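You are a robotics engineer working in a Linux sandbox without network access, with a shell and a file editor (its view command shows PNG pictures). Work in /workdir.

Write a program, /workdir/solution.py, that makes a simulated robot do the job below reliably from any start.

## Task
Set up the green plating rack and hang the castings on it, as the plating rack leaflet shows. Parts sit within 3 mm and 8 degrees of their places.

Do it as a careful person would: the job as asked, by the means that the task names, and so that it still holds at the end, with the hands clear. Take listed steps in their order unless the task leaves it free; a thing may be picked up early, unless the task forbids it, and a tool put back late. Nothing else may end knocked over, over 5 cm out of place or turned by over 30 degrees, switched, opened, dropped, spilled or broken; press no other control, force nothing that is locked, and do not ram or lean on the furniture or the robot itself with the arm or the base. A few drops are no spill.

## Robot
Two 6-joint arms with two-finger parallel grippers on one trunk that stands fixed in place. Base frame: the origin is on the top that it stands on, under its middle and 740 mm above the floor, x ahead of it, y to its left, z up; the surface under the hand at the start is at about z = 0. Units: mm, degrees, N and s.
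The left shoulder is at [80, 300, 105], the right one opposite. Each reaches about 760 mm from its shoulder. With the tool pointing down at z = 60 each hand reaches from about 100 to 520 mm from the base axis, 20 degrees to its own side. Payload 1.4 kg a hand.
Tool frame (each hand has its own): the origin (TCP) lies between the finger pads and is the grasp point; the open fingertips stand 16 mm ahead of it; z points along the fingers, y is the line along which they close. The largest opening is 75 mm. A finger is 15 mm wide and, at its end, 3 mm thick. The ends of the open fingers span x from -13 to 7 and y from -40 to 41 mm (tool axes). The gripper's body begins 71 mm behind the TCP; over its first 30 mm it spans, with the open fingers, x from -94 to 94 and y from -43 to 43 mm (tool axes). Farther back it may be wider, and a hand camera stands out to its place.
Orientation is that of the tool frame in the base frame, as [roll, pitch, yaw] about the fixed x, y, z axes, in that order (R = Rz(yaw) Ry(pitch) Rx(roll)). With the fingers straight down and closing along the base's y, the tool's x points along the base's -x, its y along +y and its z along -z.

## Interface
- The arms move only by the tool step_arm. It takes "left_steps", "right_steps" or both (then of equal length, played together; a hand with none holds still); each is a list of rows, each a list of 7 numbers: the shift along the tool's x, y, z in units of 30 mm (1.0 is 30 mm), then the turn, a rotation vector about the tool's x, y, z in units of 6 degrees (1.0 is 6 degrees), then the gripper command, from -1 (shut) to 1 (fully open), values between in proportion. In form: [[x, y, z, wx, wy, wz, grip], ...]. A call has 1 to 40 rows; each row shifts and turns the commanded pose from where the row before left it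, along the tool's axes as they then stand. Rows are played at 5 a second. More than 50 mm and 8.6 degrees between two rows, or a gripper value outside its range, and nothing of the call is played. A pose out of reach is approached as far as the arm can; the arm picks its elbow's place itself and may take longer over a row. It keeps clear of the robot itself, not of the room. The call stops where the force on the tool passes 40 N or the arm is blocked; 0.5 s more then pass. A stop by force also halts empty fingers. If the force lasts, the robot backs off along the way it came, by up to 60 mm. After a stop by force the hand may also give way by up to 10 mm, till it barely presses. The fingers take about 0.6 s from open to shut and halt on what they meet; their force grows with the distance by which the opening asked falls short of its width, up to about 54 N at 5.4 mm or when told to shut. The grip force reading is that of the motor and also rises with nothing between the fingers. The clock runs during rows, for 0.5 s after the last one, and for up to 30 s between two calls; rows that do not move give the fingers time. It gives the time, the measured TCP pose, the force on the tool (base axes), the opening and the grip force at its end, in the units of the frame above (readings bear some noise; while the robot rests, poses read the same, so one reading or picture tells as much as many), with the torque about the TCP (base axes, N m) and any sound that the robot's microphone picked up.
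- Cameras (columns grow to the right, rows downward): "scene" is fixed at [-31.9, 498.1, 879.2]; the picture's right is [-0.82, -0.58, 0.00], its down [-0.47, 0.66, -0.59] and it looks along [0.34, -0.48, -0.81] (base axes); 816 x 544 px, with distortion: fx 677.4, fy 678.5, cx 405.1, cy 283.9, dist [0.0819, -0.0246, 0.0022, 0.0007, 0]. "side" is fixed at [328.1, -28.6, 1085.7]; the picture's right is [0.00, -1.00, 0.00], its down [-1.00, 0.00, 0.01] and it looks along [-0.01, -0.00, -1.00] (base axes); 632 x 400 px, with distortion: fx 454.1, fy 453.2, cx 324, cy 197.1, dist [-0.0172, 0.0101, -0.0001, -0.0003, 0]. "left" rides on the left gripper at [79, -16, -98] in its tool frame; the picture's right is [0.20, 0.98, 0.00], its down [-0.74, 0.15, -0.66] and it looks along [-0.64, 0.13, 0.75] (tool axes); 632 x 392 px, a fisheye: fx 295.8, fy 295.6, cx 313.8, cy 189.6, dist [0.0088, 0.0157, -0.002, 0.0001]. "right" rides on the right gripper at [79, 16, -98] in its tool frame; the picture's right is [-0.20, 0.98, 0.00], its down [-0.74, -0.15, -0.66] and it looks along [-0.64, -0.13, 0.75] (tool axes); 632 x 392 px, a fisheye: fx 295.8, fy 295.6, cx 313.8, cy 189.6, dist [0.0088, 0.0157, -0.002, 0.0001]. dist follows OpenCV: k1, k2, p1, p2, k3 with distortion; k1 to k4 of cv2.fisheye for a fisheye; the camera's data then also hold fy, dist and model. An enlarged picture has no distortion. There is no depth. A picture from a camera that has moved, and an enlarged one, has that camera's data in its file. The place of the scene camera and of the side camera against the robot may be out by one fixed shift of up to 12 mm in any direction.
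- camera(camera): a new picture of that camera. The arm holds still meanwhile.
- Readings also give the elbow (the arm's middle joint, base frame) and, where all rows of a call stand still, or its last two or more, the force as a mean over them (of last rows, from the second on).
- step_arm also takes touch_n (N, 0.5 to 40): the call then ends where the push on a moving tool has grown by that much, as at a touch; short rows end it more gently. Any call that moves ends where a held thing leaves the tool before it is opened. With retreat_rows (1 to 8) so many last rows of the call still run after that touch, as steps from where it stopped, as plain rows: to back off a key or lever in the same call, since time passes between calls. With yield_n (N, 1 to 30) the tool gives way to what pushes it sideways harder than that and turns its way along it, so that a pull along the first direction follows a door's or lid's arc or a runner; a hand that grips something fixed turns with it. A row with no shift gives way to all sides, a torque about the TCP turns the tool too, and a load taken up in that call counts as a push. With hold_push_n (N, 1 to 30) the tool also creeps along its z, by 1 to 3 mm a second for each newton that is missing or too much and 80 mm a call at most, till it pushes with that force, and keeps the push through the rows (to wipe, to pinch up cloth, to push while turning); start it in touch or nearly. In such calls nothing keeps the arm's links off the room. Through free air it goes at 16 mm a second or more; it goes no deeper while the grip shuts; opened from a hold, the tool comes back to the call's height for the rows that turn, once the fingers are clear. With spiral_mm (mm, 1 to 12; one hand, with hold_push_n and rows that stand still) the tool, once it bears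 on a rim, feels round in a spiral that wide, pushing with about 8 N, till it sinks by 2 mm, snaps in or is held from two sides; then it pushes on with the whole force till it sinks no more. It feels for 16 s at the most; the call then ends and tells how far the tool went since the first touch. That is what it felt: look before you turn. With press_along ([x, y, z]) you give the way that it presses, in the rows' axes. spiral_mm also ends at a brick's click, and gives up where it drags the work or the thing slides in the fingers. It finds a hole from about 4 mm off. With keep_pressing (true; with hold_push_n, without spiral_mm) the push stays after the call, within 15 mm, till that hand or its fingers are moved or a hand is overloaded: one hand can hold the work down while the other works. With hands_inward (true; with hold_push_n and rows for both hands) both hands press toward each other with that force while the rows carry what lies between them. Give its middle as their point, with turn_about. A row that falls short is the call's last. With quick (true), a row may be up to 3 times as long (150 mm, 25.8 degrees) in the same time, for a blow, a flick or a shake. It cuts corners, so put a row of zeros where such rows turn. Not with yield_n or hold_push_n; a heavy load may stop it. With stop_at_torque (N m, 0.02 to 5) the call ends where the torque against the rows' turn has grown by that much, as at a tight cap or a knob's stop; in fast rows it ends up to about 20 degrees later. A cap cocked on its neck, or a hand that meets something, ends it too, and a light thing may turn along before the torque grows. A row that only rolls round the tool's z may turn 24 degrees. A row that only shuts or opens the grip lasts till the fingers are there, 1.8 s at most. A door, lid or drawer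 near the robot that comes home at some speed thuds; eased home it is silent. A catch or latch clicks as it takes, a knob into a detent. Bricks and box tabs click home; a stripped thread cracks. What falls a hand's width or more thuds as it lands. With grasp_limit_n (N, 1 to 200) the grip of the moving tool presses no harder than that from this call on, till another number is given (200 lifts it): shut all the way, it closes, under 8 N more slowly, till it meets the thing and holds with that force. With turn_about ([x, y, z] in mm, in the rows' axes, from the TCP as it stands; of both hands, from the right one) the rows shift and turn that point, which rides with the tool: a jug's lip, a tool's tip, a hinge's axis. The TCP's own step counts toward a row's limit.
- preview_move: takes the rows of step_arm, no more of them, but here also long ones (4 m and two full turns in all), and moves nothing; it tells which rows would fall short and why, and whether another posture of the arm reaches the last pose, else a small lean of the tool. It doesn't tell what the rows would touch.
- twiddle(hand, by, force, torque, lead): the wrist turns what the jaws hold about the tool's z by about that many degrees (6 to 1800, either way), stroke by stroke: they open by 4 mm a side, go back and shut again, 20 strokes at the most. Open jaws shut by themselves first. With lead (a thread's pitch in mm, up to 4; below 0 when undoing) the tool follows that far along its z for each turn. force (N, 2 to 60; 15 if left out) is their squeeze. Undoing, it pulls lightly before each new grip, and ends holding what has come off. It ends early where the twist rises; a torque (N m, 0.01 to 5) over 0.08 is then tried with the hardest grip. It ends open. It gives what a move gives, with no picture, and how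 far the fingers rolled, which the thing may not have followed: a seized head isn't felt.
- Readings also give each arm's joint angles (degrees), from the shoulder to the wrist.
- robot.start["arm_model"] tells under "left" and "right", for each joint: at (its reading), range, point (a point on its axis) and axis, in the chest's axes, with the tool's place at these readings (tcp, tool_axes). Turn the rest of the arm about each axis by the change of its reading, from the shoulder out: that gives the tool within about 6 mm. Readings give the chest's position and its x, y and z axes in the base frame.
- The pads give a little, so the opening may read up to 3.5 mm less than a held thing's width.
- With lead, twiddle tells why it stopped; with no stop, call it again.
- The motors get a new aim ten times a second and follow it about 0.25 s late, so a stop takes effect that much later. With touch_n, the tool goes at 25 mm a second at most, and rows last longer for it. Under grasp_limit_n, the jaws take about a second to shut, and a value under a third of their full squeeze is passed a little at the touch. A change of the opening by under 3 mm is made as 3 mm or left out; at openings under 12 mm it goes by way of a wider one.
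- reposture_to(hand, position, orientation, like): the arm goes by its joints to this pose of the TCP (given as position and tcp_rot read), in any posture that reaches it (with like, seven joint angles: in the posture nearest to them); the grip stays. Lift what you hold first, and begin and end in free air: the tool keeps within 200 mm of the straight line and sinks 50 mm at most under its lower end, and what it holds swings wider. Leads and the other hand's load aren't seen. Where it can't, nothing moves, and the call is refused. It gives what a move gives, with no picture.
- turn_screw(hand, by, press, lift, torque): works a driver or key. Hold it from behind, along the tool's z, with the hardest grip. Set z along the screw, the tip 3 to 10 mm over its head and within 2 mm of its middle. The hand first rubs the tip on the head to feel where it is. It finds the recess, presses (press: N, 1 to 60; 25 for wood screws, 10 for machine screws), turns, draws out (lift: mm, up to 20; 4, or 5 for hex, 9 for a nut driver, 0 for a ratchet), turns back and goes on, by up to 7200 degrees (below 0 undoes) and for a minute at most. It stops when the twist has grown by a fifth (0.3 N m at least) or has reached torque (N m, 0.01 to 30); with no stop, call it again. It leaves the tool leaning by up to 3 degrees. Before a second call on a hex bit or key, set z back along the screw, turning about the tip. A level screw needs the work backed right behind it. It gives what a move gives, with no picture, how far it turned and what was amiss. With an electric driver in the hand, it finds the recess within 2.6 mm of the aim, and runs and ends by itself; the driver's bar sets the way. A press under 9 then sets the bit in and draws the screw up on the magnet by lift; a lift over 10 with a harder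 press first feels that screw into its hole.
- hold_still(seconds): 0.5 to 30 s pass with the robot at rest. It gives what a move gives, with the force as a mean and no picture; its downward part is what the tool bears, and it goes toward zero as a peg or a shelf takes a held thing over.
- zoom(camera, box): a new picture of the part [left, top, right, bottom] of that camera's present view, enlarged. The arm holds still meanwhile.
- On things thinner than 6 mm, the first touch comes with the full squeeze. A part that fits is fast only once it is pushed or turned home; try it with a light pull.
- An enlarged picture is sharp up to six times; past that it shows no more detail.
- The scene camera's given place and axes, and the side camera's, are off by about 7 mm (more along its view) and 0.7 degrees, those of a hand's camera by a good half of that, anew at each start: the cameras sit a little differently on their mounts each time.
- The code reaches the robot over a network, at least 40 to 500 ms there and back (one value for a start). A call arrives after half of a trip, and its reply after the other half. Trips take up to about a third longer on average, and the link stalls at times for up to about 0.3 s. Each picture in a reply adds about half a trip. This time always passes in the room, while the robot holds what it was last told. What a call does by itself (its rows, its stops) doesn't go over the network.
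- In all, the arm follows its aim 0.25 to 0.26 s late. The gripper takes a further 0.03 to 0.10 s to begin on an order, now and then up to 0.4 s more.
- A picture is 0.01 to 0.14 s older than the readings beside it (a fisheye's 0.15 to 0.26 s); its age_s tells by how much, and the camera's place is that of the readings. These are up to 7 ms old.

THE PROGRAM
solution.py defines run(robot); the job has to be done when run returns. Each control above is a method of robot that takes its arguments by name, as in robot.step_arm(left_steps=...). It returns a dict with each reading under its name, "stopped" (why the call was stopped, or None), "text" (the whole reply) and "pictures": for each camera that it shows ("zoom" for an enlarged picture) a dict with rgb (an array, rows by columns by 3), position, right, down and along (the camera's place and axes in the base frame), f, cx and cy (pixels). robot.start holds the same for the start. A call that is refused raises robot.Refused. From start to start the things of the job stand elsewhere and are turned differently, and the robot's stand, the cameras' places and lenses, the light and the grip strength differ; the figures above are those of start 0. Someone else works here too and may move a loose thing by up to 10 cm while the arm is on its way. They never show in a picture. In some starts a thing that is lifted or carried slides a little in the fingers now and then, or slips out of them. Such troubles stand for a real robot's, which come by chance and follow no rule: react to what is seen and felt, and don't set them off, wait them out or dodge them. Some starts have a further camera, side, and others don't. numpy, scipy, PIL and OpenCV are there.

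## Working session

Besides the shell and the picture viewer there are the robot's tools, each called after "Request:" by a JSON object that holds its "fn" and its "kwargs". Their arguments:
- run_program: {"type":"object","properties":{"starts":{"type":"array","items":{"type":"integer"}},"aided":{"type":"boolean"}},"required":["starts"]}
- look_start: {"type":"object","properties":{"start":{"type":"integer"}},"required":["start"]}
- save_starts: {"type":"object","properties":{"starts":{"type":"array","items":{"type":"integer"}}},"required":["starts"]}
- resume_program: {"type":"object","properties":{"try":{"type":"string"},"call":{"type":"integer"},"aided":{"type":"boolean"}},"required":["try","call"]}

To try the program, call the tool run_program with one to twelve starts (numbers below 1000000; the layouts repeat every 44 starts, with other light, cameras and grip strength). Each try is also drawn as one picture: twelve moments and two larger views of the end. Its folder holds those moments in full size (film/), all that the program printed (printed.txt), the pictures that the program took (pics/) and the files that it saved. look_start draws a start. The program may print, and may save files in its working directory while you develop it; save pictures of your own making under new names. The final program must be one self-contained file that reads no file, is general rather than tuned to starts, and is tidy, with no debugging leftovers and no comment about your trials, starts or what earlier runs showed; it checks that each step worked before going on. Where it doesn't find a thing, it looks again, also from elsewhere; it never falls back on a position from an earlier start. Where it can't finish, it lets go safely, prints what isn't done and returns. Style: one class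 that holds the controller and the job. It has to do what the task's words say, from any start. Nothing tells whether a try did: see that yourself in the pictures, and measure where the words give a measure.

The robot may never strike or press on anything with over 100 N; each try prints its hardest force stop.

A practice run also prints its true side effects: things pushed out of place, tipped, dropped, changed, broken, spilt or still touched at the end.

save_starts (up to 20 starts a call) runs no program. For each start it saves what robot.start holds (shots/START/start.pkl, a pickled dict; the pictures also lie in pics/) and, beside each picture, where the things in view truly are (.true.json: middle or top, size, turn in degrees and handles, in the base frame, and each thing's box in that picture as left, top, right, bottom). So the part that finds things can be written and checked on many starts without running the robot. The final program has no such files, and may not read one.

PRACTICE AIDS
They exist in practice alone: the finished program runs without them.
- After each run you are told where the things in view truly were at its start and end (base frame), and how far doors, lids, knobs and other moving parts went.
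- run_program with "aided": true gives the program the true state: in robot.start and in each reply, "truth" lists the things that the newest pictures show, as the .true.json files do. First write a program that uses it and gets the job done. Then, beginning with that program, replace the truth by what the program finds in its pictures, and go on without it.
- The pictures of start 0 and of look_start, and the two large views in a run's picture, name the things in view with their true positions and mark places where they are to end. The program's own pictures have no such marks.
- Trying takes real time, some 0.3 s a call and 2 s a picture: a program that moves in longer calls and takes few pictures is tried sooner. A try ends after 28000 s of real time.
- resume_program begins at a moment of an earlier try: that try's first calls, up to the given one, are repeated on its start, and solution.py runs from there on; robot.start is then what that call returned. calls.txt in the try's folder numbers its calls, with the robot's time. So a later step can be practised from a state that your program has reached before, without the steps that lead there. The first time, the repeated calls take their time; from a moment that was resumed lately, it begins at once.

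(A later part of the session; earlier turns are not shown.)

Request:
{"fn": "run_program", "kwargs": {"starts": [0,1,2,3,5,8,12,16,18,20,36,37], "aided": true}}

```text
start 0: the program crashed; ended at 405 s after 233 calls; force stops 0; side effects: none; picture: runs/068_start0/film.png
truly, at the start (base frame, mm): plating rack frame middle [393.0, 29.0, 108.0], turned -92.0 degrees; pronged bar middle [368.0, 214.0, 9.0], turned -4.0 degrees; pronged bar middle [418.0, 280.0, 9.0], turned 1.0 degrees; pronged bar middle [398.0, 354.0, 9.0], turned -5.0 degrees; cast ring middle [273.0, -87.0, 12.0], turned 178.0 degrees; cast ring middle [163.0, 4.0, 12.0], turned -35.0 degrees; cast ring middle [355.0, -337.0, 12.0], turned 143.0 degrees; cast ring middle [269.0, 26.0, 12.0], turned 91.0 degrees; cast medium hoop middle [329.0, -228.0, 20.0], turned -83.0 degrees; cast medium hoop middle [368.0, -223.0, 20.0], turned -83.0 degrees; cast medium hoop middle [408.0, -218.0, 20.0], turned -83.0 degrees; cast medium hoop middle [448.0, -213.0, 20.0], turned -83.0 degrees; cast large hoop middle [322.0, -172.0, 23.0], turned -83.0 degrees; cast large hoop middle [361.0, -167.0, 23.0], turned -83.0 degrees; cast large hoop middle [401.0, -162.0, 23.0], turned -83.0 degrees; cast large hoop middle [441.0, -157.0, 23.0], turned -83.0 degrees
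truly, at the end (base frame, mm): plating rack frame middle [393.0, 29.0, 108.0], turned -92.0 degrees; pronged bar middle [367.0, 31.0, 121.0], turned -92.0 degrees; pronged bar middle [334.0, 1.0, 60.0], turned 92.0 degrees; pronged bar middle [412.0, 29.0, 171.0], turned -92.0 degrees; cast ring middle [273.0, -87.0, 12.0], turned 178.0 degrees; cast ring middle [163.0, 4.0, 12.0], turned -35.0 degrees; cast ring middle [355.0, -337.0, 12.0], turned 143.0 degrees; cast ring middle [269.0, 26.0, 12.0], turned 91.0 degrees; cast medium hoop middle [329.0, -228.0, 20.0], turned -83.0 degrees; cast medium hoop middle [368.0, -223.0, 20.0], turned -83.0 degrees; cast medium hoop middle [408.0, -218.0, 20.0], turned -83.0 degrees; cast medium hoop middle [448.0, -213.0, 20.0], turned -83.0 degrees; cast large hoop middle [322.0, -172.0, 23.0], turned -83.0 degrees; cast large hoop middle [361.0, -167.0, 23.0], turned -83.0 degrees; cast large hoop middle [401.0, -162.0, 23.0], turned -83.0 degrees; cast large hoop middle [441.0, -157.0, 23.0], turned -83.0 degrees
drop 0 [-72.  84. 138.   2.   1.  28.]
Traceback (most recent call last):
  File "solution.py", line 2558, in run
    finally: L('TIME',D.tm);j.dump();sys.stdout.write(' '.join(f'{s.kind[0]}{"%.1f/%.0f"%j.seat_miss(s) if s.thing else "-"}' for s in j.seats))
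                            ~~~~~~^^
  File "solution.py", line 2543, in dump
    pickle.dump(dict(fits=D.fits,mv=D.mv,st=st,truth=getattr(D,'truth',None)),open('dbg.pkl','wb'))
    ~~~~~~~~~~~^^^^^^^^^^^^^^^^^^^^^^^^^^^^^^^^^^^^^^^^^^^^^^^^^^^^^^^^^^^^^^^^^^^^^^^^^^^^^^^^^^^^
AttributeError: Can't get local object 'main.<locals>.dropping'

start 1: the program crashed; ended at 478 s after 216 calls; force stops 0; side effects: none; picture: runs/068_start1/film.png
truly, at the start (base frame, mm): plating rack frame middle [357.0, 56.0, 108.0], turned -92.0 degrees; pronged bar middle [350.0, 214.0, 9.0], turned 0.0 degrees; pronged bar middle [399.0, 303.0, 9.0], turned 11.0 degrees; pronged bar middle [416.0, 377.0, 9.0], turned 178.0 degrees; cast ring middle [161.0, 54.0, 12.0], turned -50.0 degrees; cast ring middle [223.0, -71.0, 12.0], turned -62.0 degrees; cast ring middle [167.0, -28.0, 12.0], turned 166.0 degrees; cast ring middle [92.0, -121.0, 12.0], turned -67.0 degrees; cast medium hoop middle [290.0, -227.0, 20.0], turned -91.0 degrees; cast medium hoop middle [330.0, -228.0, 20.0], turned -91.0 degrees; cast medium hoop middle [370.0, -229.0, 20.0], turned -91.0 degrees; cast medium hoop middle [410.0, -230.0, 20.0], turned -91.0 degrees; cast large hoop middle [292.0, -171.0, 23.0], turned -91.0 degrees; cast large hoop middle [332.0, -172.0, 23.0], turned -91.0 degrees; cast large hoop middle [372.0, -173.0, 23.0], turned -91.0 degrees; cast large hoop middle [412.0, -174.0, 23.0], turned -91.0 degrees
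truly, at the end (base frame, mm): plating rack frame middle [357.0, 56.0, 108.0], turned -92.0 degrees; pronged bar middle [331.0, 58.0, 121.0], turned -92.0 degrees; pronged bar middle [286.0, 59.0, 71.0], turned -92.0 degrees; pronged bar middle [376.0, 56.0, 171.0], turned -92.0 degrees; cast ring middle [161.0, 54.0, 12.0], turned -50.0 degrees; cast ring middle [223.0, -71.0, 12.0], turned -62.0 degrees; cast ring middle [167.0, -28.0, 12.0], turned 166.0 degrees; cast ring middle [92.0, -121.0, 12.0], turned -67.0 degrees; cast medium hoop middle [290.0, -227.0, 20.0], turned -91.0 degrees; cast medium hoop middle [330.0, -228.0, 20.0], turned -91.0 degrees; cast medium hoop middle [370.0, -229.0, 20.0], turned -91.0 degrees; cast medium hoop middle [410.0, -230.0, 20.0], turned -91.0 degrees; cast large hoop middle [292.0, -171.0, 23.0], turned -91.0 degrees; cast large hoop middle [332.0, -172.0, 23.0], turned -91.0 degrees; cast large hoop middle [372.0, -173.0, 23.0], turned -91.0 degrees; cast large hoop middle [412.0, -174.0, 23.0], turned -91.0 degrees
drop 1 [ 77. 144. 139.  -4. -11.  68.]
Traceback (most recent call last):
  File "solution.py", line 2558, in run
    finally: L('TIME',D.tm);j.dump();sys.stdout.write(' '.join(f'{s.kind[0]}{"%.1f/%.0f"%j.seat_miss(s) if s.thing else "-"}' for s in j.seats))
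                            ~~~~~~^^
  File "solution.py", line 2543, in dump
    pickle.dump(dict(fits=D.fits,mv=D.mv,st=st,truth=getattr(D,'truth',None)),open('dbg.pkl','wb'))
    ~~~~~~~~~~~^^^^^^^^^^^^^^^^^^^^^^^^^^^^^^^^^^^^^^^^^^^^^^^^^^^^^^^^^^^^^^^^^^^^^^^^^^^^^^^^^^^^
AttributeError: Can't get local object 'main.<locals>.dropping'

start 2: the program crashed; ended at 504 s after 253 calls; force stops 0; side effects: none; picture: runs/068_start2/film.png
truly, at the start (base frame, mm): plating rack frame middle [364.0, 27.0, 108.0], turned -90.0 degrees; pronged bar middle [302.0, 200.0, 9.0], turned -2.0 degrees; pronged bar middle [324.0, 263.0, 9.0], turned -1.0 degrees; pronged bar middle [392.0, 356.0, 9.0], turned -14.0 degrees; cast ring middle [244.0, -49.0, 12.0], turned -162.0 degrees; cast ring middle [182.0, -226.0, 12.0], turned 60.0 degrees; cast ring middle [369.0, -308.0, 12.0], turned 91.0 degrees; cast ring middle [399.0, -319.0, 12.0], turned -92.0 degrees; cast medium hoop middle [275.0, -197.0, 20.0], turned -92.0 degrees; cast medium hoop middle [315.0, -198.0, 20.0], turned -92.0 degrees; cast medium hoop middle [355.0, -199.0, 20.0], turned -92.0 degrees; cast medium hoop middle [395.0, -200.0, 20.0], turned -92.0 degrees; cast large hoop middle [277.0, -141.0, 23.0], turned -92.0 degrees; cast large hoop middle [317.0, -142.0, 23.0], turned -92.0 degrees; cast large hoop middle [356.0, -143.0, 23.0], turned -92.0 degrees; cast large hoop middle [396.0, -144.0, 23.0], turned -92.0 degrees
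truly, at the end (base frame, mm): plating rack frame middle [364.0, 27.0, 108.0], turned -90.0 degrees; pronged bar middle [383.0, 28.0, 171.0], turned -90.0 degrees; pronged bar middle [293.0, 27.0, 71.0], turned -90.0 degrees; pronged bar middle [338.0, 28.0, 121.0], turned -90.0 degrees; cast ring middle [244.0, -49.0, 12.0], turned -162.0 degrees; cast ring middle [182.0, -226.0, 12.0], turned 60.0 degrees; cast ring middle [369.0, -308.0, 12.0], turned 91.0 degrees; cast ring middle [399.0, -319.0, 12.0], turned -92.0 degrees; cast medium hoop middle [275.0, -197.0, 20.0], turned -92.0 degrees; cast medium hoop middle [315.0, -198.0, 20.0], turned -92.0 degrees; cast medium hoop middle [355.0, -199.0, 20.0], turned -92.0 degrees; cast medium hoop middle [395.0, -200.0, 20.0], turned -92.0 degrees; cast large hoop middle [277.0, -141.0, 23.0], turned -92.0 degrees; cast large hoop middle [317.0, -142.0, 23.0], turned -92.0 degrees; cast large hoop middle [356.0, -143.0, 23.0], turned -92.0 degrees; cast large hoop middle [396.0, -144.0, 23.0], turned -92.0 degrees
drop 0 [-79. 123. 162.  -1.  -1.  45.]
Traceback (most recent call last):
  File "solution.py", line 2558, in run
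    finally: L('TIME',D.tm);j.dump();sys.stdout.write(' '.join(f'{s.kind[0]}{"%.1f/%.0f"%j.seat_miss(s) if s.thing else "-"}' for s in j.seats))
                            ~~~~~~^^
  File "solution.py", line 2543, in dump
    pickle.dump(dict(fits=D.fits,mv=D.mv,st=st,truth=getattr(D,'truth',None)),open('dbg.pkl','wb'))
    ~~~~~~~~~~~^^^^^^^^^^^^^^^^^^^^^^^^^^^^^^^^^^^^^^^^^^^^^^^^^^^^^^^^^^^^^^^^^^^^^^^^^^^^^^^^^^^^
AttributeError: Can't get local object 'main.<locals>.dropping'

start 3: the program crashed; ended at 1875 s after 1002 calls; force stops 0; side effects: none; picture: runs/068_start3/film.png
truly, at the start (base frame, mm): plating rack frame middle [330.0, 107.0, 108.0], turned -91.0 degrees; pronged bar middle [233.0, 267.0, 9.0], turned 1.0 degrees; pronged bar middle [328.0, 318.0, 9.0], turned 0.0 degrees; pronged bar middle [363.0, 376.0, 9.0], turned 7.0 degrees; cast ring middle [347.0, -239.0, 12.0], turned -121.0 degrees; cast ring middle [418.0, -107.0, 12.0], turned -85.0 degrees; cast ring middle [106.0, -70.0, 12.0], turned -178.0 degrees; cast ring middle [108.0, 48.0, 12.0], turned -13.0 degrees; cast medium hoop middle [246.0, -121.0, 20.0], turned -93.0 degrees; cast medium hoop middle [286.0, -123.0, 20.0], turned -93.0 degrees; cast medium hoop middle [326.0, -125.0, 20.0], turned -93.0 degrees; cast medium hoop middle [366.0, -127.0, 20.0], turned -93.0 degrees; cast large hoop middle [249.0, -65.0, 23.0], turned -93.0 degrees; cast large hoop middle [289.0, -67.0, 23.0], turned -93.0 degrees; cast large hoop middle [329.0, -69.0, 23.0], turned -93.0 degrees; cast large hoop middle [369.0, -71.0, 23.0], turned -93.0 degrees
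truly, at the end (base frame, mm): plating rack frame middle [331.0, 107.0, 108.0], turned -91.0 degrees; pronged bar middle [349.0, 107.0, 171.0], turned -91.0 degrees; pronged bar middle [326.0, 107.0, 121.0], turned -91.0 degrees; pronged bar middle [259.0, 109.0, 71.0], turned -91.0 degrees; cast ring middle [347.0, -239.0, 12.0], turned -121.0 degrees; cast ring middle [418.0, -107.0, 12.0], turned -85.0 degrees; cast ring middle [106.0, -70.0, 12.0], turned -178.0 degrees; cast ring middle [108.0, 48.0, 12.0], turned -13.0 degrees; cast medium hoop middle [246.0, -121.0, 20.0], turned -93.0 degrees; cast medium hoop middle [286.0, -123.0, 20.0], turned -93.0 degrees; cast medium hoop middle [326.0, -125.0, 20.0], turned -93.0 degrees; cast medium hoop middle [366.0, -127.0, 20.0], turned -93.0 degrees; cast large hoop middle [249.0, -65.0, 23.0], turned -93.0 degrees; cast large hoop middle [289.0, -67.0, 23.0], turned -93.0 degrees; cast large hoop middle [329.0, -69.0, 23.0], turned -93.0 degrees; cast large hoop middle [369.0, -71.0, 23.0], turned -93.0 degrees
drop 1 [  8.   3. 245.  -9. -16.   4.]
Traceback (most recent call last):
  File "solution.py", line 2558, in run
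    finally: L('TIME',D.tm);j.dump();sys.stdout.write(' '.join(f'{s.kind[0]}{"%.1f/%.0f"%j.seat_miss(s) if s.thing else "-"}' for s in j.seats))
                            ~~~~~~^^
  File "solution.py", line 2543, in dump
    pickle.dump(dict(fits=D.fits,mv=D.mv,st=st,truth=getattr(D,'truth',None)),open('dbg.pkl','wb'))
    ~~~~~~~~~~~^^^^^^^^^^^^^^^^^^^^^^^^^^^^^^^^^^^^^^^^^^^^^^^^^^^^^^^^^^^^^^^^^^^^^^^^^^^^^^^^^^^^
AttributeError: Can't get local object 'main.<locals>.dropping'

start 5: the program crashed; ended at 612 s after 376 calls; force stops 0; side effects: none; picture: runs/068_start5/film.png
truly, at the start (base frame, mm): plating rack frame middle [367.0, 85.0, 108.0], turned -92.0 degrees; pronged bar middle [393.0, 256.0, 9.0], turned -175.0 degrees; pronged bar middle [263.0, 324.0, 9.0], turned 2.0 degrees; pronged bar middle [450.0, 404.0, 9.0], turned 174.0 degrees; cast ring middle [239.0, -228.0, 12.0], turned -157.0 degrees; cast ring middle [461.0, -271.0, 12.0], turned 84.0 degrees; cast ring middle [429.0, -308.0, 12.0], turned -90.0 degrees; cast ring middle [291.0, -256.0, 12.0], turned -158.0 degrees; cast medium hoop middle [301.0, -145.0, 20.0], turned -91.0 degrees; cast medium hoop middle [341.0, -146.0, 20.0], turned -91.0 degrees; cast medium hoop middle [381.0, -147.0, 20.0], turned -91.0 degrees; cast medium hoop middle [421.0, -148.0, 20.0], turned -91.0 degrees; cast large hoop middle [302.0, -89.0, 23.0], turned -91.0 degrees; cast large hoop middle [342.0, -90.0, 23.0], turned -91.0 degrees; cast large hoop middle [382.0, -91.0, 23.0], turned -91.0 degrees; cast large hoop middle [422.0, -92.0, 23.0], turned -91.0 degrees
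truly, at the end (base frame, mm): plating rack frame middle [367.0, 85.0, 108.0], turned -92.0 degrees; pronged bar middle [335.0, 131.0, 66.0], turned -80.0 degrees; pronged bar middle [295.0, 88.0, 71.0], turned -92.0 degrees; pronged bar middle [340.0, 87.0, 121.0], turned -92.0 degrees; cast ring middle [239.0, -228.0, 12.0], turned -157.0 degrees; cast ring middle [461.0, -271.0, 12.0], turned 84.0 degrees; cast ring middle [429.0, -308.0, 12.0], turned -90.0 degrees; cast ring middle [291.0, -256.0, 12.0], turned -158.0 degrees; cast medium hoop middle [301.0, -145.0, 20.0], turned -91.0 degrees; cast medium hoop middle [341.0, -146.0, 20.0], turned -91.0 degrees; cast medium hoop middle [381.0, -147.0, 20.0], turned -91.0 degrees; cast medium hoop middle [421.0, -148.0, 20.0], turned -91.0 degrees; cast large hoop middle [302.0, -89.0, 23.0], turned -91.0 degrees; cast large hoop middle [342.0, -90.0, 23.0], turned -91.0 degrees; cast large hoop middle [382.0, -91.0, 23.0], turned -91.0 degrees; cast large hoop middle [422.0, -92.0, 23.0], turned -91.0 degrees
drop 2 [-42.  49. 158.  -7.   3.  -0.]
Traceback (most recent call last):
  File "solution.py", line 2558, in run
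    finally: L('TIME',D.tm);j.dump();sys.stdout.write(' '.join(f'{s.kind[0]}{"%.1f/%.0f"%j.seat_miss(s) if s.thing else "-"}' for s in j.seats))
                            ~~~~~~^^
  File "solution.py", line 2543, in dump
    pickle.dump(dict(fits=D.fits,mv=D.mv,st=st,truth=getattr(D,'truth',None)),open('dbg.pkl','wb'))
    ~~~~~~~~~~~^^^^^^^^^^^^^^^^^^^^^^^^^^^^^^^^^^^^^^^^^^^^^^^^^^^^^^^^^^^^^^^^^^^^^^^^^^^^^^^^^^^^
AttributeError: Can't get local object 'main.<locals>.dropping'

start 8: the program crashed; ended at 427 s after 234 calls; force stops 0; side effects: none; picture: runs/068_start8/film.png
truly, at the start (base frame, mm): plating rack frame middle [317.0, 92.0, 108.0], turned -92.0 degrees; pronged bar middle [293.0, 255.0, 9.0], turned 1.0 degrees; pronged bar middle [330.0, 316.0, 9.0], turned -2.0 degrees; pronged bar middle [276.0, 420.0, 9.0], turned 3.0 degrees; cast ring middle [415.0, -324.0, 12.0], turned 6.0 degrees; cast ring middle [312.0, -290.0, 12.0], turned -78.0 degrees; cast ring middle [204.0, -144.0, 12.0], turned 9.0 degrees; cast ring middle [139.0, -192.0, 12.0], turned 98.0 degrees; cast medium hoop middle [260.0, -164.0, 20.0], turned -89.0 degrees; cast medium hoop middle [300.0, -163.0, 20.0], turned -89.0 degrees; cast medium hoop middle [340.0, -162.0, 20.0], turned -89.0 degrees; cast medium hoop middle [380.0, -161.0, 20.0], turned -89.0 degrees; cast large hoop middle [259.0, -108.0, 23.0], turned -89.0 degrees; cast large hoop middle [299.0, -107.0, 23.0], turned -89.0 degrees; cast large hoop middle [339.0, -106.0, 23.0], turned -89.0 degrees; cast large hoop middle [379.0, -105.0, 23.0], turned -89.0 degrees
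truly, at the end (base frame, mm): plating rack frame middle [317.0, 92.0, 108.0], turned -92.0 degrees; pronged bar middle [290.0, 94.0, 121.0], turned -92.0 degrees; pronged bar middle [246.0, 96.0, 71.0], turned -92.0 degrees; pronged bar middle [331.0, 139.0, 113.0], turned -101.0 degrees; cast ring middle [415.0, -324.0, 12.0], turned 6.0 degrees; cast ring middle [312.0, -290.0, 12.0], turned -78.0 degrees; cast ring middle [204.0, -144.0, 12.0], turned 9.0 degrees; cast ring middle [139.0, -192.0, 12.0], turned 98.0 degrees; cast medium hoop middle [260.0, -164.0, 20.0], turned -89.0 degrees; cast medium hoop middle [300.0, -163.0, 20.0], turned -89.0 degrees; cast medium hoop middle [340.0, -162.0, 20.0], turned -89.0 degrees; cast medium hoop middle [380.0, -161.0, 20.0], turned -89.0 degrees; cast large hoop middle [259.0, -108.0, 23.0], turned -89.0 degrees; cast large hoop middle [299.0, -107.0, 23.0], turned -89.0 degrees; cast large hoop middle [339.0, -106.0, 23.0], turned -89.0 degrees; cast large hoop middle [379.0, -105.0, 23.0], turned -89.0 degrees
drop 2 [ 52.  77. 317.  -4. -25.  28.]
Traceback (most recent call last):
  File "solution.py", line 2558, in run
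    finally: L('TIME',D.tm);j.dump();sys.stdout.write(' '.join(f'{s.kind[0]}{"%.1f/%.0f"%j.seat_miss(s) if s.thing else "-"}' for s in j.seats))
                            ~~~~~~^^
  File "solution.py", line 2543, in dump
    pickle.dump(dict(fits=D.fits,mv=D.mv,st=st,truth=getattr(D,'truth',None)),open('dbg.pkl','wb'))
    ~~~~~~~~~~~^^^^^^^^^^^^^^^^^^^^^^^^^^^^^^^^^^^^^^^^^^^^^^^^^^^^^^^^^^^^^^^^^^^^^^^^^^^^^^^^^^^^
AttributeError: Can't get local object 'main.<locals>.dropping'

start 12: the program crashed; ended at 1415 s after 706 calls; force stops 0; side effects: none; picture: runs/068_start12/film.png
truly, at the start (base frame, mm): plating rack frame middle [340.0, -10.0, 108.0], turned -90.0 degrees; pronged bar middle [251.0, 165.0, 9.0], turned 4.0 degrees; pronged bar middle [299.0, 219.0, 9.0], turned 0.0 degrees; pronged bar middle [420.0, 299.0, 9.0], turned -13.0 degrees; cast ring middle [224.0, -49.0, 12.0], turned -112.0 degrees; cast ring middle [207.0, -123.0, 12.0], turned -80.0 degrees; cast ring middle [169.0, -315.0, 12.0], turned -114.0 degrees; cast ring middle [421.0, -342.0, 12.0], turned 68.0 degrees; cast medium hoop middle [240.0, -247.0, 20.0], turned -90.0 degrees; cast medium hoop middle [280.0, -247.0, 20.0], turned -90.0 degrees; cast medium hoop middle [320.0, -247.0, 20.0], turned -90.0 degrees; cast medium hoop middle [360.0, -247.0, 20.0], turned -90.0 degrees; cast large hoop middle [240.0, -191.0, 23.0], turned -90.0 degrees; cast large hoop middle [280.0, -191.0, 23.0], turned -90.0 degrees; cast large hoop middle [320.0, -191.0, 23.0], turned -90.0 degrees; cast large hoop middle [360.0, -191.0, 23.0], turned -90.0 degrees
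truly, at the end (base frame, mm): plating rack frame middle [340.0, -10.0, 108.0], turned -90.0 degrees; pronged bar middle [359.0, -11.0, 171.0], turned -90.0 degrees; pronged bar middle [219.0, 158.0, 14.0], turned 0.0 degrees; pronged bar middle [314.0, -10.0, 121.0], turned -90.0 degrees; cast ring middle [224.0, -49.0, 12.0], turned -112.0 degrees; cast ring middle [207.0, -123.0, 12.0], turned -80.0 degrees; cast ring middle [169.0, -315.0, 12.0], turned -114.0 degrees; cast ring middle [421.0, -342.0, 12.0], turned 68.0 degrees; cast medium hoop middle [240.0, -247.0, 20.0], turned -90.0 degrees; cast medium hoop middle [280.0, -247.0, 20.0], turned -90.0 degrees; cast medium hoop middle [320.0, -247.0, 20.0], turned -90.0 degrees; cast medium hoop middle [360.0, -247.0, 20.0], turned -90.0 degrees; cast large hoop middle [240.0, -191.0, 23.0], turned -90.0 degrees; cast large hoop middle [280.0, -191.0, 23.0], turned -90.0 degrees; cast large hoop middle [320.0, -191.0, 23.0], turned -90.0 degrees; cast large hoop middle [360.0, -191.0, 23.0], turned -90.0 degrees
drop 0 [-71.   8. 148.  -5.  -4.   3.]
Traceback (most recent call last):
  File "solution.py", line 2558, in run
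    finally: L('TIME',D.tm);j.dump();sys.stdout.write(' '.join(f'{s.kind[0]}{"%.1f/%.0f"%j.seat_miss(s) if s.thing else "-"}' for s in j.seats))
                            ~~~~~~^^
  File "solution.py", line 2543, in dump
    pickle.dump(dict(fits=D.fits,mv=D.mv,st=st,truth=getattr(D,'truth',None)),open('dbg.pkl','wb'))
    ~~~~~~~~~~~^^^^^^^^^^^^^^^^^^^^^^^^^^^^^^^^^^^^^^^^^^^^^^^^^^^^^^^^^^^^^^^^^^^^^^^^^^^^^^^^^^^^
AttributeError: Can't get local object 'main.<locals>.dropping'

start 16: the program crashed; ended at 407 s after 199 calls; force stops 0; side effects: none; picture: runs/068_start16/film.png
truly, at the start (base frame, mm): plating rack frame middle [390.0, 40.0, 108.0], turned -90.0 degrees; pronged bar middle [230.0, 204.0, 9.0], turned 0.0 degrees; pronged bar middle [309.0, 288.0, 9.0], turned -1.0 degrees; pronged bar middle [410.0, 351.0, 9.0], turned 172.0 degrees; cast ring middle [160.0, -48.0, 12.0], turned -150.0 degrees; cast ring middle [465.0, -129.0, 12.0], turned 75.0 degrees; cast ring middle [483.0, -225.0, 12.0], turned 118.0 degrees; cast ring middle [315.0, -290.0, 12.0], turned 31.0 degrees; cast medium hoop middle [290.0, -197.0, 20.0], turned -90.0 degrees; cast medium hoop middle [330.0, -197.0, 20.0], turned -90.0 degrees; cast medium hoop middle [370.0, -197.0, 20.0], turned -90.0 degrees; cast medium hoop middle [410.0, -197.0, 20.0], turned -90.0 degrees; cast large hoop middle [290.0, -141.0, 23.0], turned -90.0 degrees; cast large hoop middle [330.0, -141.0, 23.0], turned -90.0 degrees; cast large hoop middle [370.0, -141.0, 23.0], turned -90.0 degrees; cast large hoop middle [410.0, -141.0, 23.0], turned -90.0 degrees
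truly, at the end (base frame, mm): plating rack frame middle [390.0, 40.0, 108.0], turned -90.0 degrees; pronged bar middle [319.0, 41.0, 71.0], turned -90.0 degrees; pronged bar middle [363.0, 41.0, 121.0], turned -90.0 degrees; pronged bar middle [383.0, 40.0, 137.0], turned -90.0 degrees; cast ring middle [160.0, -48.0, 12.0], turned -150.0 degrees; cast ring middle [465.0, -129.0, 12.0], turned 75.0 degrees; cast ring middle [483.0, -225.0, 12.0], turned 118.0 degrees; cast ring middle [315.0, -290.0, 12.0], turned 31.0 degrees; cast medium hoop middle [290.0, -197.0, 20.0], turned -90.0 degrees; cast medium hoop middle [330.0, -197.0, 20.0], turned -90.0 degrees; cast medium hoop middle [370.0, -197.0, 20.0], turned -90.0 degrees; cast medium hoop middle [410.0, -197.0, 20.0], turned -90.0 degrees; cast large hoop middle [290.0, -141.0, 23.0], turned -90.0 degrees; cast large hoop middle [330.0, -141.0, 23.0], turned -90.0 degrees; cast large hoop middle [370.0, -141.0, 23.0], turned -90.0 degrees; cast large hoop middle [410.0, -141.0, 23.0], turned -90.0 degrees
drop 2 [  4.  -2. 195.   0.   0.  -3.]
Traceback (most recent call last):
  File "solution.py", line 2558, in run
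    finally: L('TIME',D.tm);j.dump();sys.stdout.write(' '.join(f'{s.kind[0]}{"%.1f/%.0f"%j.seat_miss(s) if s.thing else "-"}' for s in j.seats))
                            ~~~~~~^^
  File "solution.py", line 2543, in dump
    pickle.dump(dict(fits=D.fits,mv=D.mv,st=st,truth=getattr(D,'truth',None)),open('dbg.pkl','wb'))
    ~~~~~~~~~~~^^^^^^^^^^^^^^^^^^^^^^^^^^^^^^^^^^^^^^^^^^^^^^^^^^^^^^^^^^^^^^^^^^^^^^^^^^^^^^^^^^^^
AttributeError: Can't get local object 'main.<locals>.dropping'

start 18: the program crashed; ended at 559 s after 315 calls; force stops 0; side effects: none; picture: runs/068_start18/film.png
truly, at the start (base frame, mm): plating rack frame middle [392.0, -65.0, 108.0], turned -89.0 degrees; pronged bar middle [191.0, 115.0, 9.0], turned -179.0 degrees; pronged bar middle [354.0, 169.0, 9.0], turned 3.0 degrees; pronged bar middle [307.0, 244.0, 9.0], turned -11.0 degrees; cast ring middle [412.0, -475.0, 12.0], turned -45.0 degrees; cast ring middle [461.0, -416.0, 12.0], turned 52.0 degrees; cast ring middle [280.0, -103.0, 12.0], turned 68.0 degrees; cast ring middle [245.0, -209.0, 12.0], turned 114.0 degrees; cast medium hoop middle [315.0, -294.0, 20.0], turned -94.0 degrees; cast medium hoop middle [355.0, -297.0, 20.0], turned -94.0 degrees; cast medium hoop middle [394.0, -300.0, 20.0], turned -94.0 degrees; cast medium hoop middle [434.0, -303.0, 20.0], turned -94.0 degrees; cast large hoop middle [319.0, -238.0, 23.0], turned -94.0 degrees; cast large hoop middle [359.0, -241.0, 23.0], turned -94.0 degrees; cast large hoop middle [399.0, -244.0, 23.0], turned -94.0 degrees; cast large hoop middle [439.0, -248.0, 23.0], turned -94.0 degrees
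truly, at the end (base frame, mm): plating rack frame middle [392.0, -65.0, 108.0], turned -89.0 degrees; pronged bar middle [410.0, -66.0, 171.0], turned -89.0 degrees; pronged bar middle [320.0, -66.0, 71.0], turned -89.0 degrees; pronged bar middle [365.0, -66.0, 121.0], turned -89.0 degrees; cast ring middle [412.0, -475.0, 12.0], turned -45.0 degrees; cast ring middle [461.0, -416.0, 12.0], turned 52.0 degrees; cast ring middle [264.0, -98.0, 4.0], turned 73.0 degrees; cast ring middle [245.0, -209.0, 12.0], turned 114.0 degrees; cast medium hoop middle [315.0, -294.0, 20.0], turned -94.0 degrees; cast medium hoop middle [355.0, -297.0, 20.0], turned -94.0 degrees; cast medium hoop middle [394.0, -300.0, 20.0], turned -94.0 degrees; cast medium hoop middle [434.0, -303.0, 20.0], turned -94.0 degrees; cast large hoop middle [319.0, -238.0, 23.0], turned -94.0 degrees; cast large hoop middle [359.0, -241.0, 23.0], turned -94.0 degrees; cast large hoop middle [399.0, -244.0, 23.0], turned -94.0 degrees; cast large hoop middle [439.0, -248.0, 23.0], turned -94.0 degrees
drop 0 [-68.   0. 104.   0.   0.   0.]
Traceback (most recent call last):
  File "solution.py", line 2558, in run
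    finally: L('TIME',D.tm);j.dump();sys.stdout.write(' '.join(f'{s.kind[0]}{"%.1f/%.0f"%j.seat_miss(s) if s.thing else "-"}' for s in j.seats))
                            ~~~~~~^^
  File "solution.py", line 2543, in dump
    pickle.dump(dict(fits=D.fits,mv=D.mv,st=st,truth=getattr(D,'truth',None)),open('dbg.pkl','wb'))
    ~~~~~~~~~~~^^^^^^^^^^^^^^^^^^^^^^^^^^^^^^^^^^^^^^^^^^^^^^^^^^^^^^^^^^^^^^^^^^^^^^^^^^^^^^^^^^^^
AttributeError: Can't get local object 'main.<locals>.dropping'

start 20: the program crashed; ended at 580 s after 409 calls; force stops 0; side effects: none; picture: runs/068_start20/film.png
truly, at the start (base frame, mm): plating rack frame middle [386.0, 100.0, 108.0], turned -85.0 degrees; pronged bar middle [292.0, 272.0, 9.0], turned 0.0 degrees; pronged bar middle [406.0, 326.0, 9.0], turned -1.0 degrees; pronged bar middle [289.0, 395.0, 9.0], turned 7.0 degrees; cast ring middle [148.0, -107.0, 12.0], turned -19.0 degrees; cast ring middle [152.0, -39.0, 12.0], turned 30.0 degrees; cast ring middle [470.0, -89.0, 12.0], turned -61.0 degrees; cast ring middle [210.0, -75.0, 12.0], turned 96.0 degrees; cast medium hoop middle [282.0, -130.0, 20.0], turned -89.0 degrees; cast medium hoop middle [322.0, -129.0, 20.0], turned -89.0 degrees; cast medium hoop middle [362.0, -128.0, 20.0], turned -89.0 degrees; cast medium hoop middle [402.0, -128.0, 20.0], turned -89.0 degrees; cast large hoop middle [281.0, -74.0, 23.0], turned -89.0 degrees; cast large hoop middle [321.0, -73.0, 23.0], turned -89.0 degrees; cast large hoop middle [361.0, -72.0, 23.0], turned -89.0 degrees; cast large hoop middle [401.0, -72.0, 23.0], turned -89.0 degrees
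truly, at the end (base frame, mm): plating rack frame middle [386.0, 100.0, 108.0], turned -85.0 degrees; pronged bar middle [359.0, 99.0, 121.0], turned -85.0 degrees; pronged bar middle [314.0, 94.0, 71.0], turned -85.0 degrees; pronged bar middle [376.0, 180.0, 113.0], turned -127.0 degrees; cast ring middle [148.0, -107.0, 12.0], turned -19.0 degrees; cast ring middle [152.0, -39.0, 12.0], turned 30.0 degrees; cast ring middle [470.0, -89.0, 12.0], turned -61.0 degrees; cast ring middle [210.0, -75.0, 12.0], turned 96.0 degrees; cast medium hoop middle [282.0, -130.0, 20.0], turned -89.0 degrees; cast medium hoop middle [322.0, -129.0, 20.0], turned -89.0 degrees; cast medium hoop middle [362.0, -128.0, 20.0], turned -89.0 degrees; cast medium hoop middle [402.0, -128.0, 20.0], turned -89.0 degrees; cast large hoop middle [281.0, -74.0, 23.0], turned -89.0 degrees; cast large hoop middle [321.0, -73.0, 23.0], turned -89.0 degrees; cast large hoop middle [361.0, -72.0, 23.0], turned -89.0 degrees; cast large hoop middle [401.0, -72.0, 23.0], turned -89.0 degrees
drop 1 [ 46.  75. 314. -26. -27.  20.]
Traceback (most recent call last):
  File "solution.py", line 2558, in run
    finally: L('TIME',D.tm);j.dump();sys.stdout.write(' '.join(f'{s.kind[0]}{"%.1f/%.0f"%j.seat_miss(s) if s.thing else "-"}' for s in j.seats))
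                            ~~~~~~^^
  File "solution.py", line 2543, in dump
    pickle.dump(dict(fits=D.fits,mv=D.mv,st=st,truth=getattr(D,'truth',None)),open('dbg.pkl','wb'))
    ~~~~~~~~~~~^^^^^^^^^^^^^^^^^^^^^^^^^^^^^^^^^^^^^^^^^^^^^^^^^^^^^^^^^^^^^^^^^^^^^^^^^^^^^^^^^^^^
AttributeError: Can't get local object 'main.<locals>.dropping'

start 36: the program crashed; ended at 785 s after 516 calls; force stops 0; side effects: none; picture: runs/068_start36/film.png
truly, at the start (base frame, mm): plating rack frame middle [400.0, 97.0, 108.0], turned -92.0 degrees; pronged bar middle [350.0, 264.0, 9.0], turned 0.0 degrees; pronged bar middle [364.0, 323.0, 9.0], turned 2.0 degrees; pronged bar middle [341.0, 396.0, 9.0], turned 3.0 degrees; cast ring middle [413.0, -247.0, 12.0], turned -52.0 degrees; cast ring middle [220.0, -29.0, 12.0], turned -92.0 degrees; cast ring middle [484.0, -137.0, 12.0], turned -107.0 degrees; cast medium hoop middle [312.0, -128.0, 20.0], turned -90.0 degrees; cast medium hoop middle [352.0, -128.0, 20.0], turned -90.0 degrees; cast medium hoop middle [392.0, -128.0, 20.0], turned -90.0 degrees; cast medium hoop middle [432.0, -128.0, 20.0], turned -90.0 degrees; cast large hoop middle [312.0, -72.0, 23.0], turned -90.0 degrees; cast large hoop middle [352.0, -72.0, 23.0], turned -90.0 degrees; cast large hoop middle [392.0, -72.0, 23.0], turned -90.0 degrees; cast large hoop middle [432.0, -72.0, 23.0], turned -90.0 degrees; copper hook middle [183.0, 229.0, 6.0], turned 178.0 degrees
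truly, at the end (base frame, mm): plating rack frame middle [400.0, 97.0, 108.0], turned -92.0 degrees; pronged bar middle [353.0, 114.0, 19.0], turned -63.0 degrees; pronged bar middle [329.0, 101.0, 71.0], turned -92.0 degrees; pronged bar middle [374.0, 99.0, 121.0], turned -92.0 degrees; cast ring middle [413.0, -247.0, 12.0], turned -52.0 degrees; cast ring middle [220.0, -29.0, 12.0], turned -92.0 degrees; cast ring middle [209.0, -148.0, 12.0], turned -3.0 degrees; cast ring middle [484.0, -137.0, 12.0], turned -107.0 degrees; cast medium hoop middle [312.0, -128.0, 20.0], turned -90.0 degrees; cast medium hoop middle [352.0, -128.0, 20.0], turned -90.0 degrees; cast medium hoop middle [392.0, -128.0, 20.0], turned -90.0 degrees; cast medium hoop middle [432.0, -128.0, 20.0], turned -90.0 degrees; cast large hoop middle [312.0, -72.0, 23.0], turned -90.0 degrees; cast large hoop middle [352.0, -72.0, 23.0], turned -90.0 degrees; cast large hoop middle [392.0, -72.0, 23.0], turned -90.0 degrees; cast large hoop middle [432.0, -72.0, 23.0], turned -90.0 degrees
drop 0 [-56.  23. 143.  -3.  -4.  15.]
Traceback (most recent call last):
  File "solution.py", line 2558, in run
    finally: L('TIME',D.tm);j.dump();sys.stdout.write(' '.join(f'{s.kind[0]}{"%.1f/%.0f"%j.seat_miss(s) if s.thing else "-"}' for s in j.seats))
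                            ~~~~~~^^
  File "solution.py", line 2543, in dump
    pickle.dump(dict(fits=D.fits,mv=D.mv,st=st,truth=getattr(D,'truth',None)),open('dbg.pkl','wb'))
    ~~~~~~~~~~~^^^^^^^^^^^^^^^^^^^^^^^^^^^^^^^^^^^^^^^^^^^^^^^^^^^^^^^^^^^^^^^^^^^^^^^^^^^^^^^^^^^^
AttributeError: Can't get local object 'main.<locals>.dropping'

start 37: the program crashed; ended at 493 s after 243 calls; force stops 0; side effects: none; picture: runs/068_start37/film.png
truly, at the start (base frame, mm): plating rack frame middle [377.0, 48.0, 108.0], turned -93.0 degrees; pronged bar middle [341.0, 219.0, 9.0], turned 3.0 degrees; pronged bar middle [392.0, 274.0, 9.0], turned 3.0 degrees; pronged bar middle [261.0, 342.0, 9.0], turned 177.0 degrees; cast ring middle [473.0, -211.0, 12.0], turned -34.0 degrees; cast ring middle [477.0, -172.0, 12.0], turned -93.0 degrees; cast ring middle [242.0, -192.0, 12.0], turned -31.0 degrees; cast ring middle [206.0, -66.0, 12.0], turned -48.0 degrees; cast medium hoop middle [293.0, -198.0, 20.0], turned -92.0 degrees; cast medium hoop middle [333.0, -199.0, 20.0], turned -92.0 degrees; cast medium hoop middle [373.0, -201.0, 20.0], turned -92.0 degrees; cast medium hoop middle [413.0, -202.0, 20.0], turned -92.0 degrees; cast large hoop middle [294.0, -142.0, 23.0], turned -92.0 degrees; cast large hoop middle [334.0, -143.0, 23.0], turned -92.0 degrees; cast large hoop middle [374.0, -145.0, 23.0], turned -92.0 degrees; cast large hoop middle [414.0, -146.0, 23.0], turned -92.0 degrees
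truly, at the end (base frame, mm): plating rack frame middle [377.0, 48.0, 108.0], turned -93.0 degrees; pronged bar middle [306.0, 52.0, 71.0], turned -93.0 degrees; pronged bar middle [350.0, 50.0, 121.0], turned -93.0 degrees; pronged bar middle [395.0, 48.0, 171.0], turned -93.0 degrees; cast ring middle [473.0, -211.0, 12.0], turned -34.0 degrees; cast ring middle [477.0, -172.0, 12.0], turned -93.0 degrees; cast ring middle [242.0, -192.0, 12.0], turned -31.0 degrees; cast ring middle [206.0, -66.0, 12.0], turned -48.0 degrees; cast medium hoop middle [293.0, -198.0, 20.0], turned -92.0 degrees; cast medium hoop middle [333.0, -199.0, 20.0], turned -92.0 degrees; cast medium hoop middle [373.0, -201.0, 20.0], turned -92.0 degrees; cast medium hoop middle [413.0, -202.0, 20.0], turned -92.0 degrees; cast large hoop middle [294.0, -142.0, 23.0], turned -92.0 degrees; cast large hoop middle [334.0, -143.0, 23.0], turned -92.0 degrees; cast large hoop middle [374.0, -145.0, 23.0], turned -92.0 degrees; cast large hoop middle [414.0, -146.0, 23.0], turned -92.0 degrees
drop 2 [-71.  62. 166.  -5.   0.  -9.]
Traceback (most recent call last):
  File "solution.py", line 2558, in run
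    finally: L('TIME',D.tm);j.dump();sys.stdout.write(' '.join(f'{s.kind[0]}{"%.1f/%.0f"%j.seat_miss(s) if s.thing else "-"}' for s in j.seats))
                            ~~~~~~^^
  File "solution.py", line 2543, in dump
    pickle.dump(dict(fits=D.fits,mv=D.mv,st=st,truth=getattr(D,'truth',None)),open('dbg.pkl','wb'))
    ~~~~~~~~~~~^^^^^^^^^^^^^^^^^^^^^^^^^^^^^^^^^^^^^^^^^^^^^^^^^^^^^^^^^^^^^^^^^^^^^^^^^^^^^^^^^^^^
AttributeError: Can't get local object 'main.<locals>.dropping'
```

```bash
cd /workdir && sed -i "s/if k not in('robot','lenses')/if k not in('robot','lenses','drive')/" src/dbg.txt && cat v.py && cat > b1.py <<'E'
import pickle,glob,sys,cv2,numpy as np
run=sys.argv[1];ims=[]
for s in sys.argv[2:]:
    f=sorted(glob.glob(f'runs/{int(run):03d}_start{s}/obs*.pkl'))[-1];O=pickle.load(open(f,'rb'))
    col=[]
    for name in('scene','side'):
        o=[o for o in O if o['name']==name]
        im=cv2.imdecode(o[-1]['jpg'],1)[...,::-1] if o else np.zeros((9,9,3),np.uint8)
        z=380/max(im.shape[:2]);im=cv2.resize((255*(im/255.)**.7).astype(np.uint8),None,fx=z,fy=z,interpolation=cv2.INTER_AREA);c=np.zeros((380,380,3),np.uint8);c[:im.shape[0],:im.shape[1]]=im[:380,:380];cv2.putText(c,s,(2,14),0,.6,(0,255,255));col.append(c)
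    ims+=col
while len(ims)%4: ims.append(0*ims[0])
cv2.imwrite('m.png',np.vstack([np.hstack(ims[i:i+4]) for i in range(0,len(ims),4)]))
E
python3 b1.py 68 0 3 5 8 12 16 20 36
```

```text
"""v.py run fit-numbers... | who=NAME | view=N | map"""
from dv import *
def rundir(r):
    a=str(r).split('.');return glob.glob(f'/workdir/runs/{int(a[0]):03d}_'+('start'+a[1] if a[1:] else '*'))[0]
def load(r):
    D=pickle.load(open(rundir(r)+'/dbg.pkl','rb'))
    if 'obs' not in D: D['obs']=[o for p in sorted(glob.glob(rundir(r)+'/obs*.pkl')) for o in pickle.load(open(p,'rb'))]
    return D
def fitview(D,n):
    f=D['fits'][n];v=getview(D,f['v']);v.pose=f['cam'];return f,v,cv2.imdecode(f['hidden'],0),{**SHAPES,'cbar':CLOSE_UPS['bar']}.get(f['kind']) or (hand_shape(75.) if f['kind']=='dark' else SHAPES['frame'])
def fitim(D,n,S):
    f,v,h,sh=fitview(D,n);return over(v,[(sh,f['pose'])],S,hidden=h,txt=f"#{n} {f['who']} {f['score']:.2f}")
def getview(D,i):
    o=D['obs'][i];return Bag(name=o['name'],rgb=cv2.imdecode(o['jpg'],1),f=o['f'],centre=o['centre'],pose=o['pose'],cache={},hidden=cv2.imdecode(o['hidden'],0),id=i)
def job(D):
    j=object.__new__(PlatingRackJob);vars(j).update(D['st']);return j
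def mapim(j,z=2):
    d=j.clutter_depth;im=np.dstack([(d>0)*np.where(j.clutter_tall,200,110)+30]*3).astype(np.uint8);im=cv2.resize(im,None,fx=z,fy=z,interpolation=0)
    for t in j.things:
        for H in apply(t.pose,SHAPES[t.kind].hulls): cv2.fillConvexPoly(im,cv2.convexHull(((H[:,:2]-MAP_LOW)[:,::-1]/MAP_CELL*z).astype(np.int32)),{'green':(0,200,0),'pale':(90,60,60),'silver':(255,255,255)}.get(SHAPES[t.kind].colour,(0,140,255)))
    return im[::-1,::-1].copy()
if __name__=='__main__':
    ims=[];S=400;N=4
    for a in sys.argv[1:]:
        if a[0]=='r' and a[1].isdigit(): D=load(a[1:])
        elif a[0]=='s' and a[1:].isdigit(): S=int(a[1:]);N=1600//S
        elif a=='map': m=mapim(job(D));ims.append(cv2.resize(m,None,fx=S/800,fy=S/800,interpolation=cv2.INTER_AREA))
        elif a[0]=='v': ims.append(over(getview(D,int(a[1:])),[],S,txt=a))
        else:
            F=[int(a)] if a.isdigit() else range(*map(int,a.split(':'))) if ':' in a else [n for n,f in enumerate(D['fits']) if a in f['who']+' '+f['kind']]
            ims+=[fitim(D,n,S) for n in F]
    show(ims,min(N,len(ims)))
def fullview(r,D,i,pxmm,T=None,cam=None):
    o=D['obs'][i];p=sorted(glob.glob(rundir(r)+'/pics/*zoom*.png'),key=lambda s:int(s.split('/')[-1].split('_')[0]))[i];rgb=cv2.imread(p)[...,::-1];v=getview(D,i);k=rgb.shape[1]/v.rgb.shape[1];J=json.load(open(p[:-4]+'.json'))
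    k=min(1,pxmm*norm(T[:3,3]-cam[:3,3])/J['f']);w=mkview(dict(J,rgb=np.ascontiguousarray(rgb)),cam,k);w.hidden=cv2.resize(v.hidden,w.rgb.shape[1::-1],interpolation=0);w.name=v.name;return w
```

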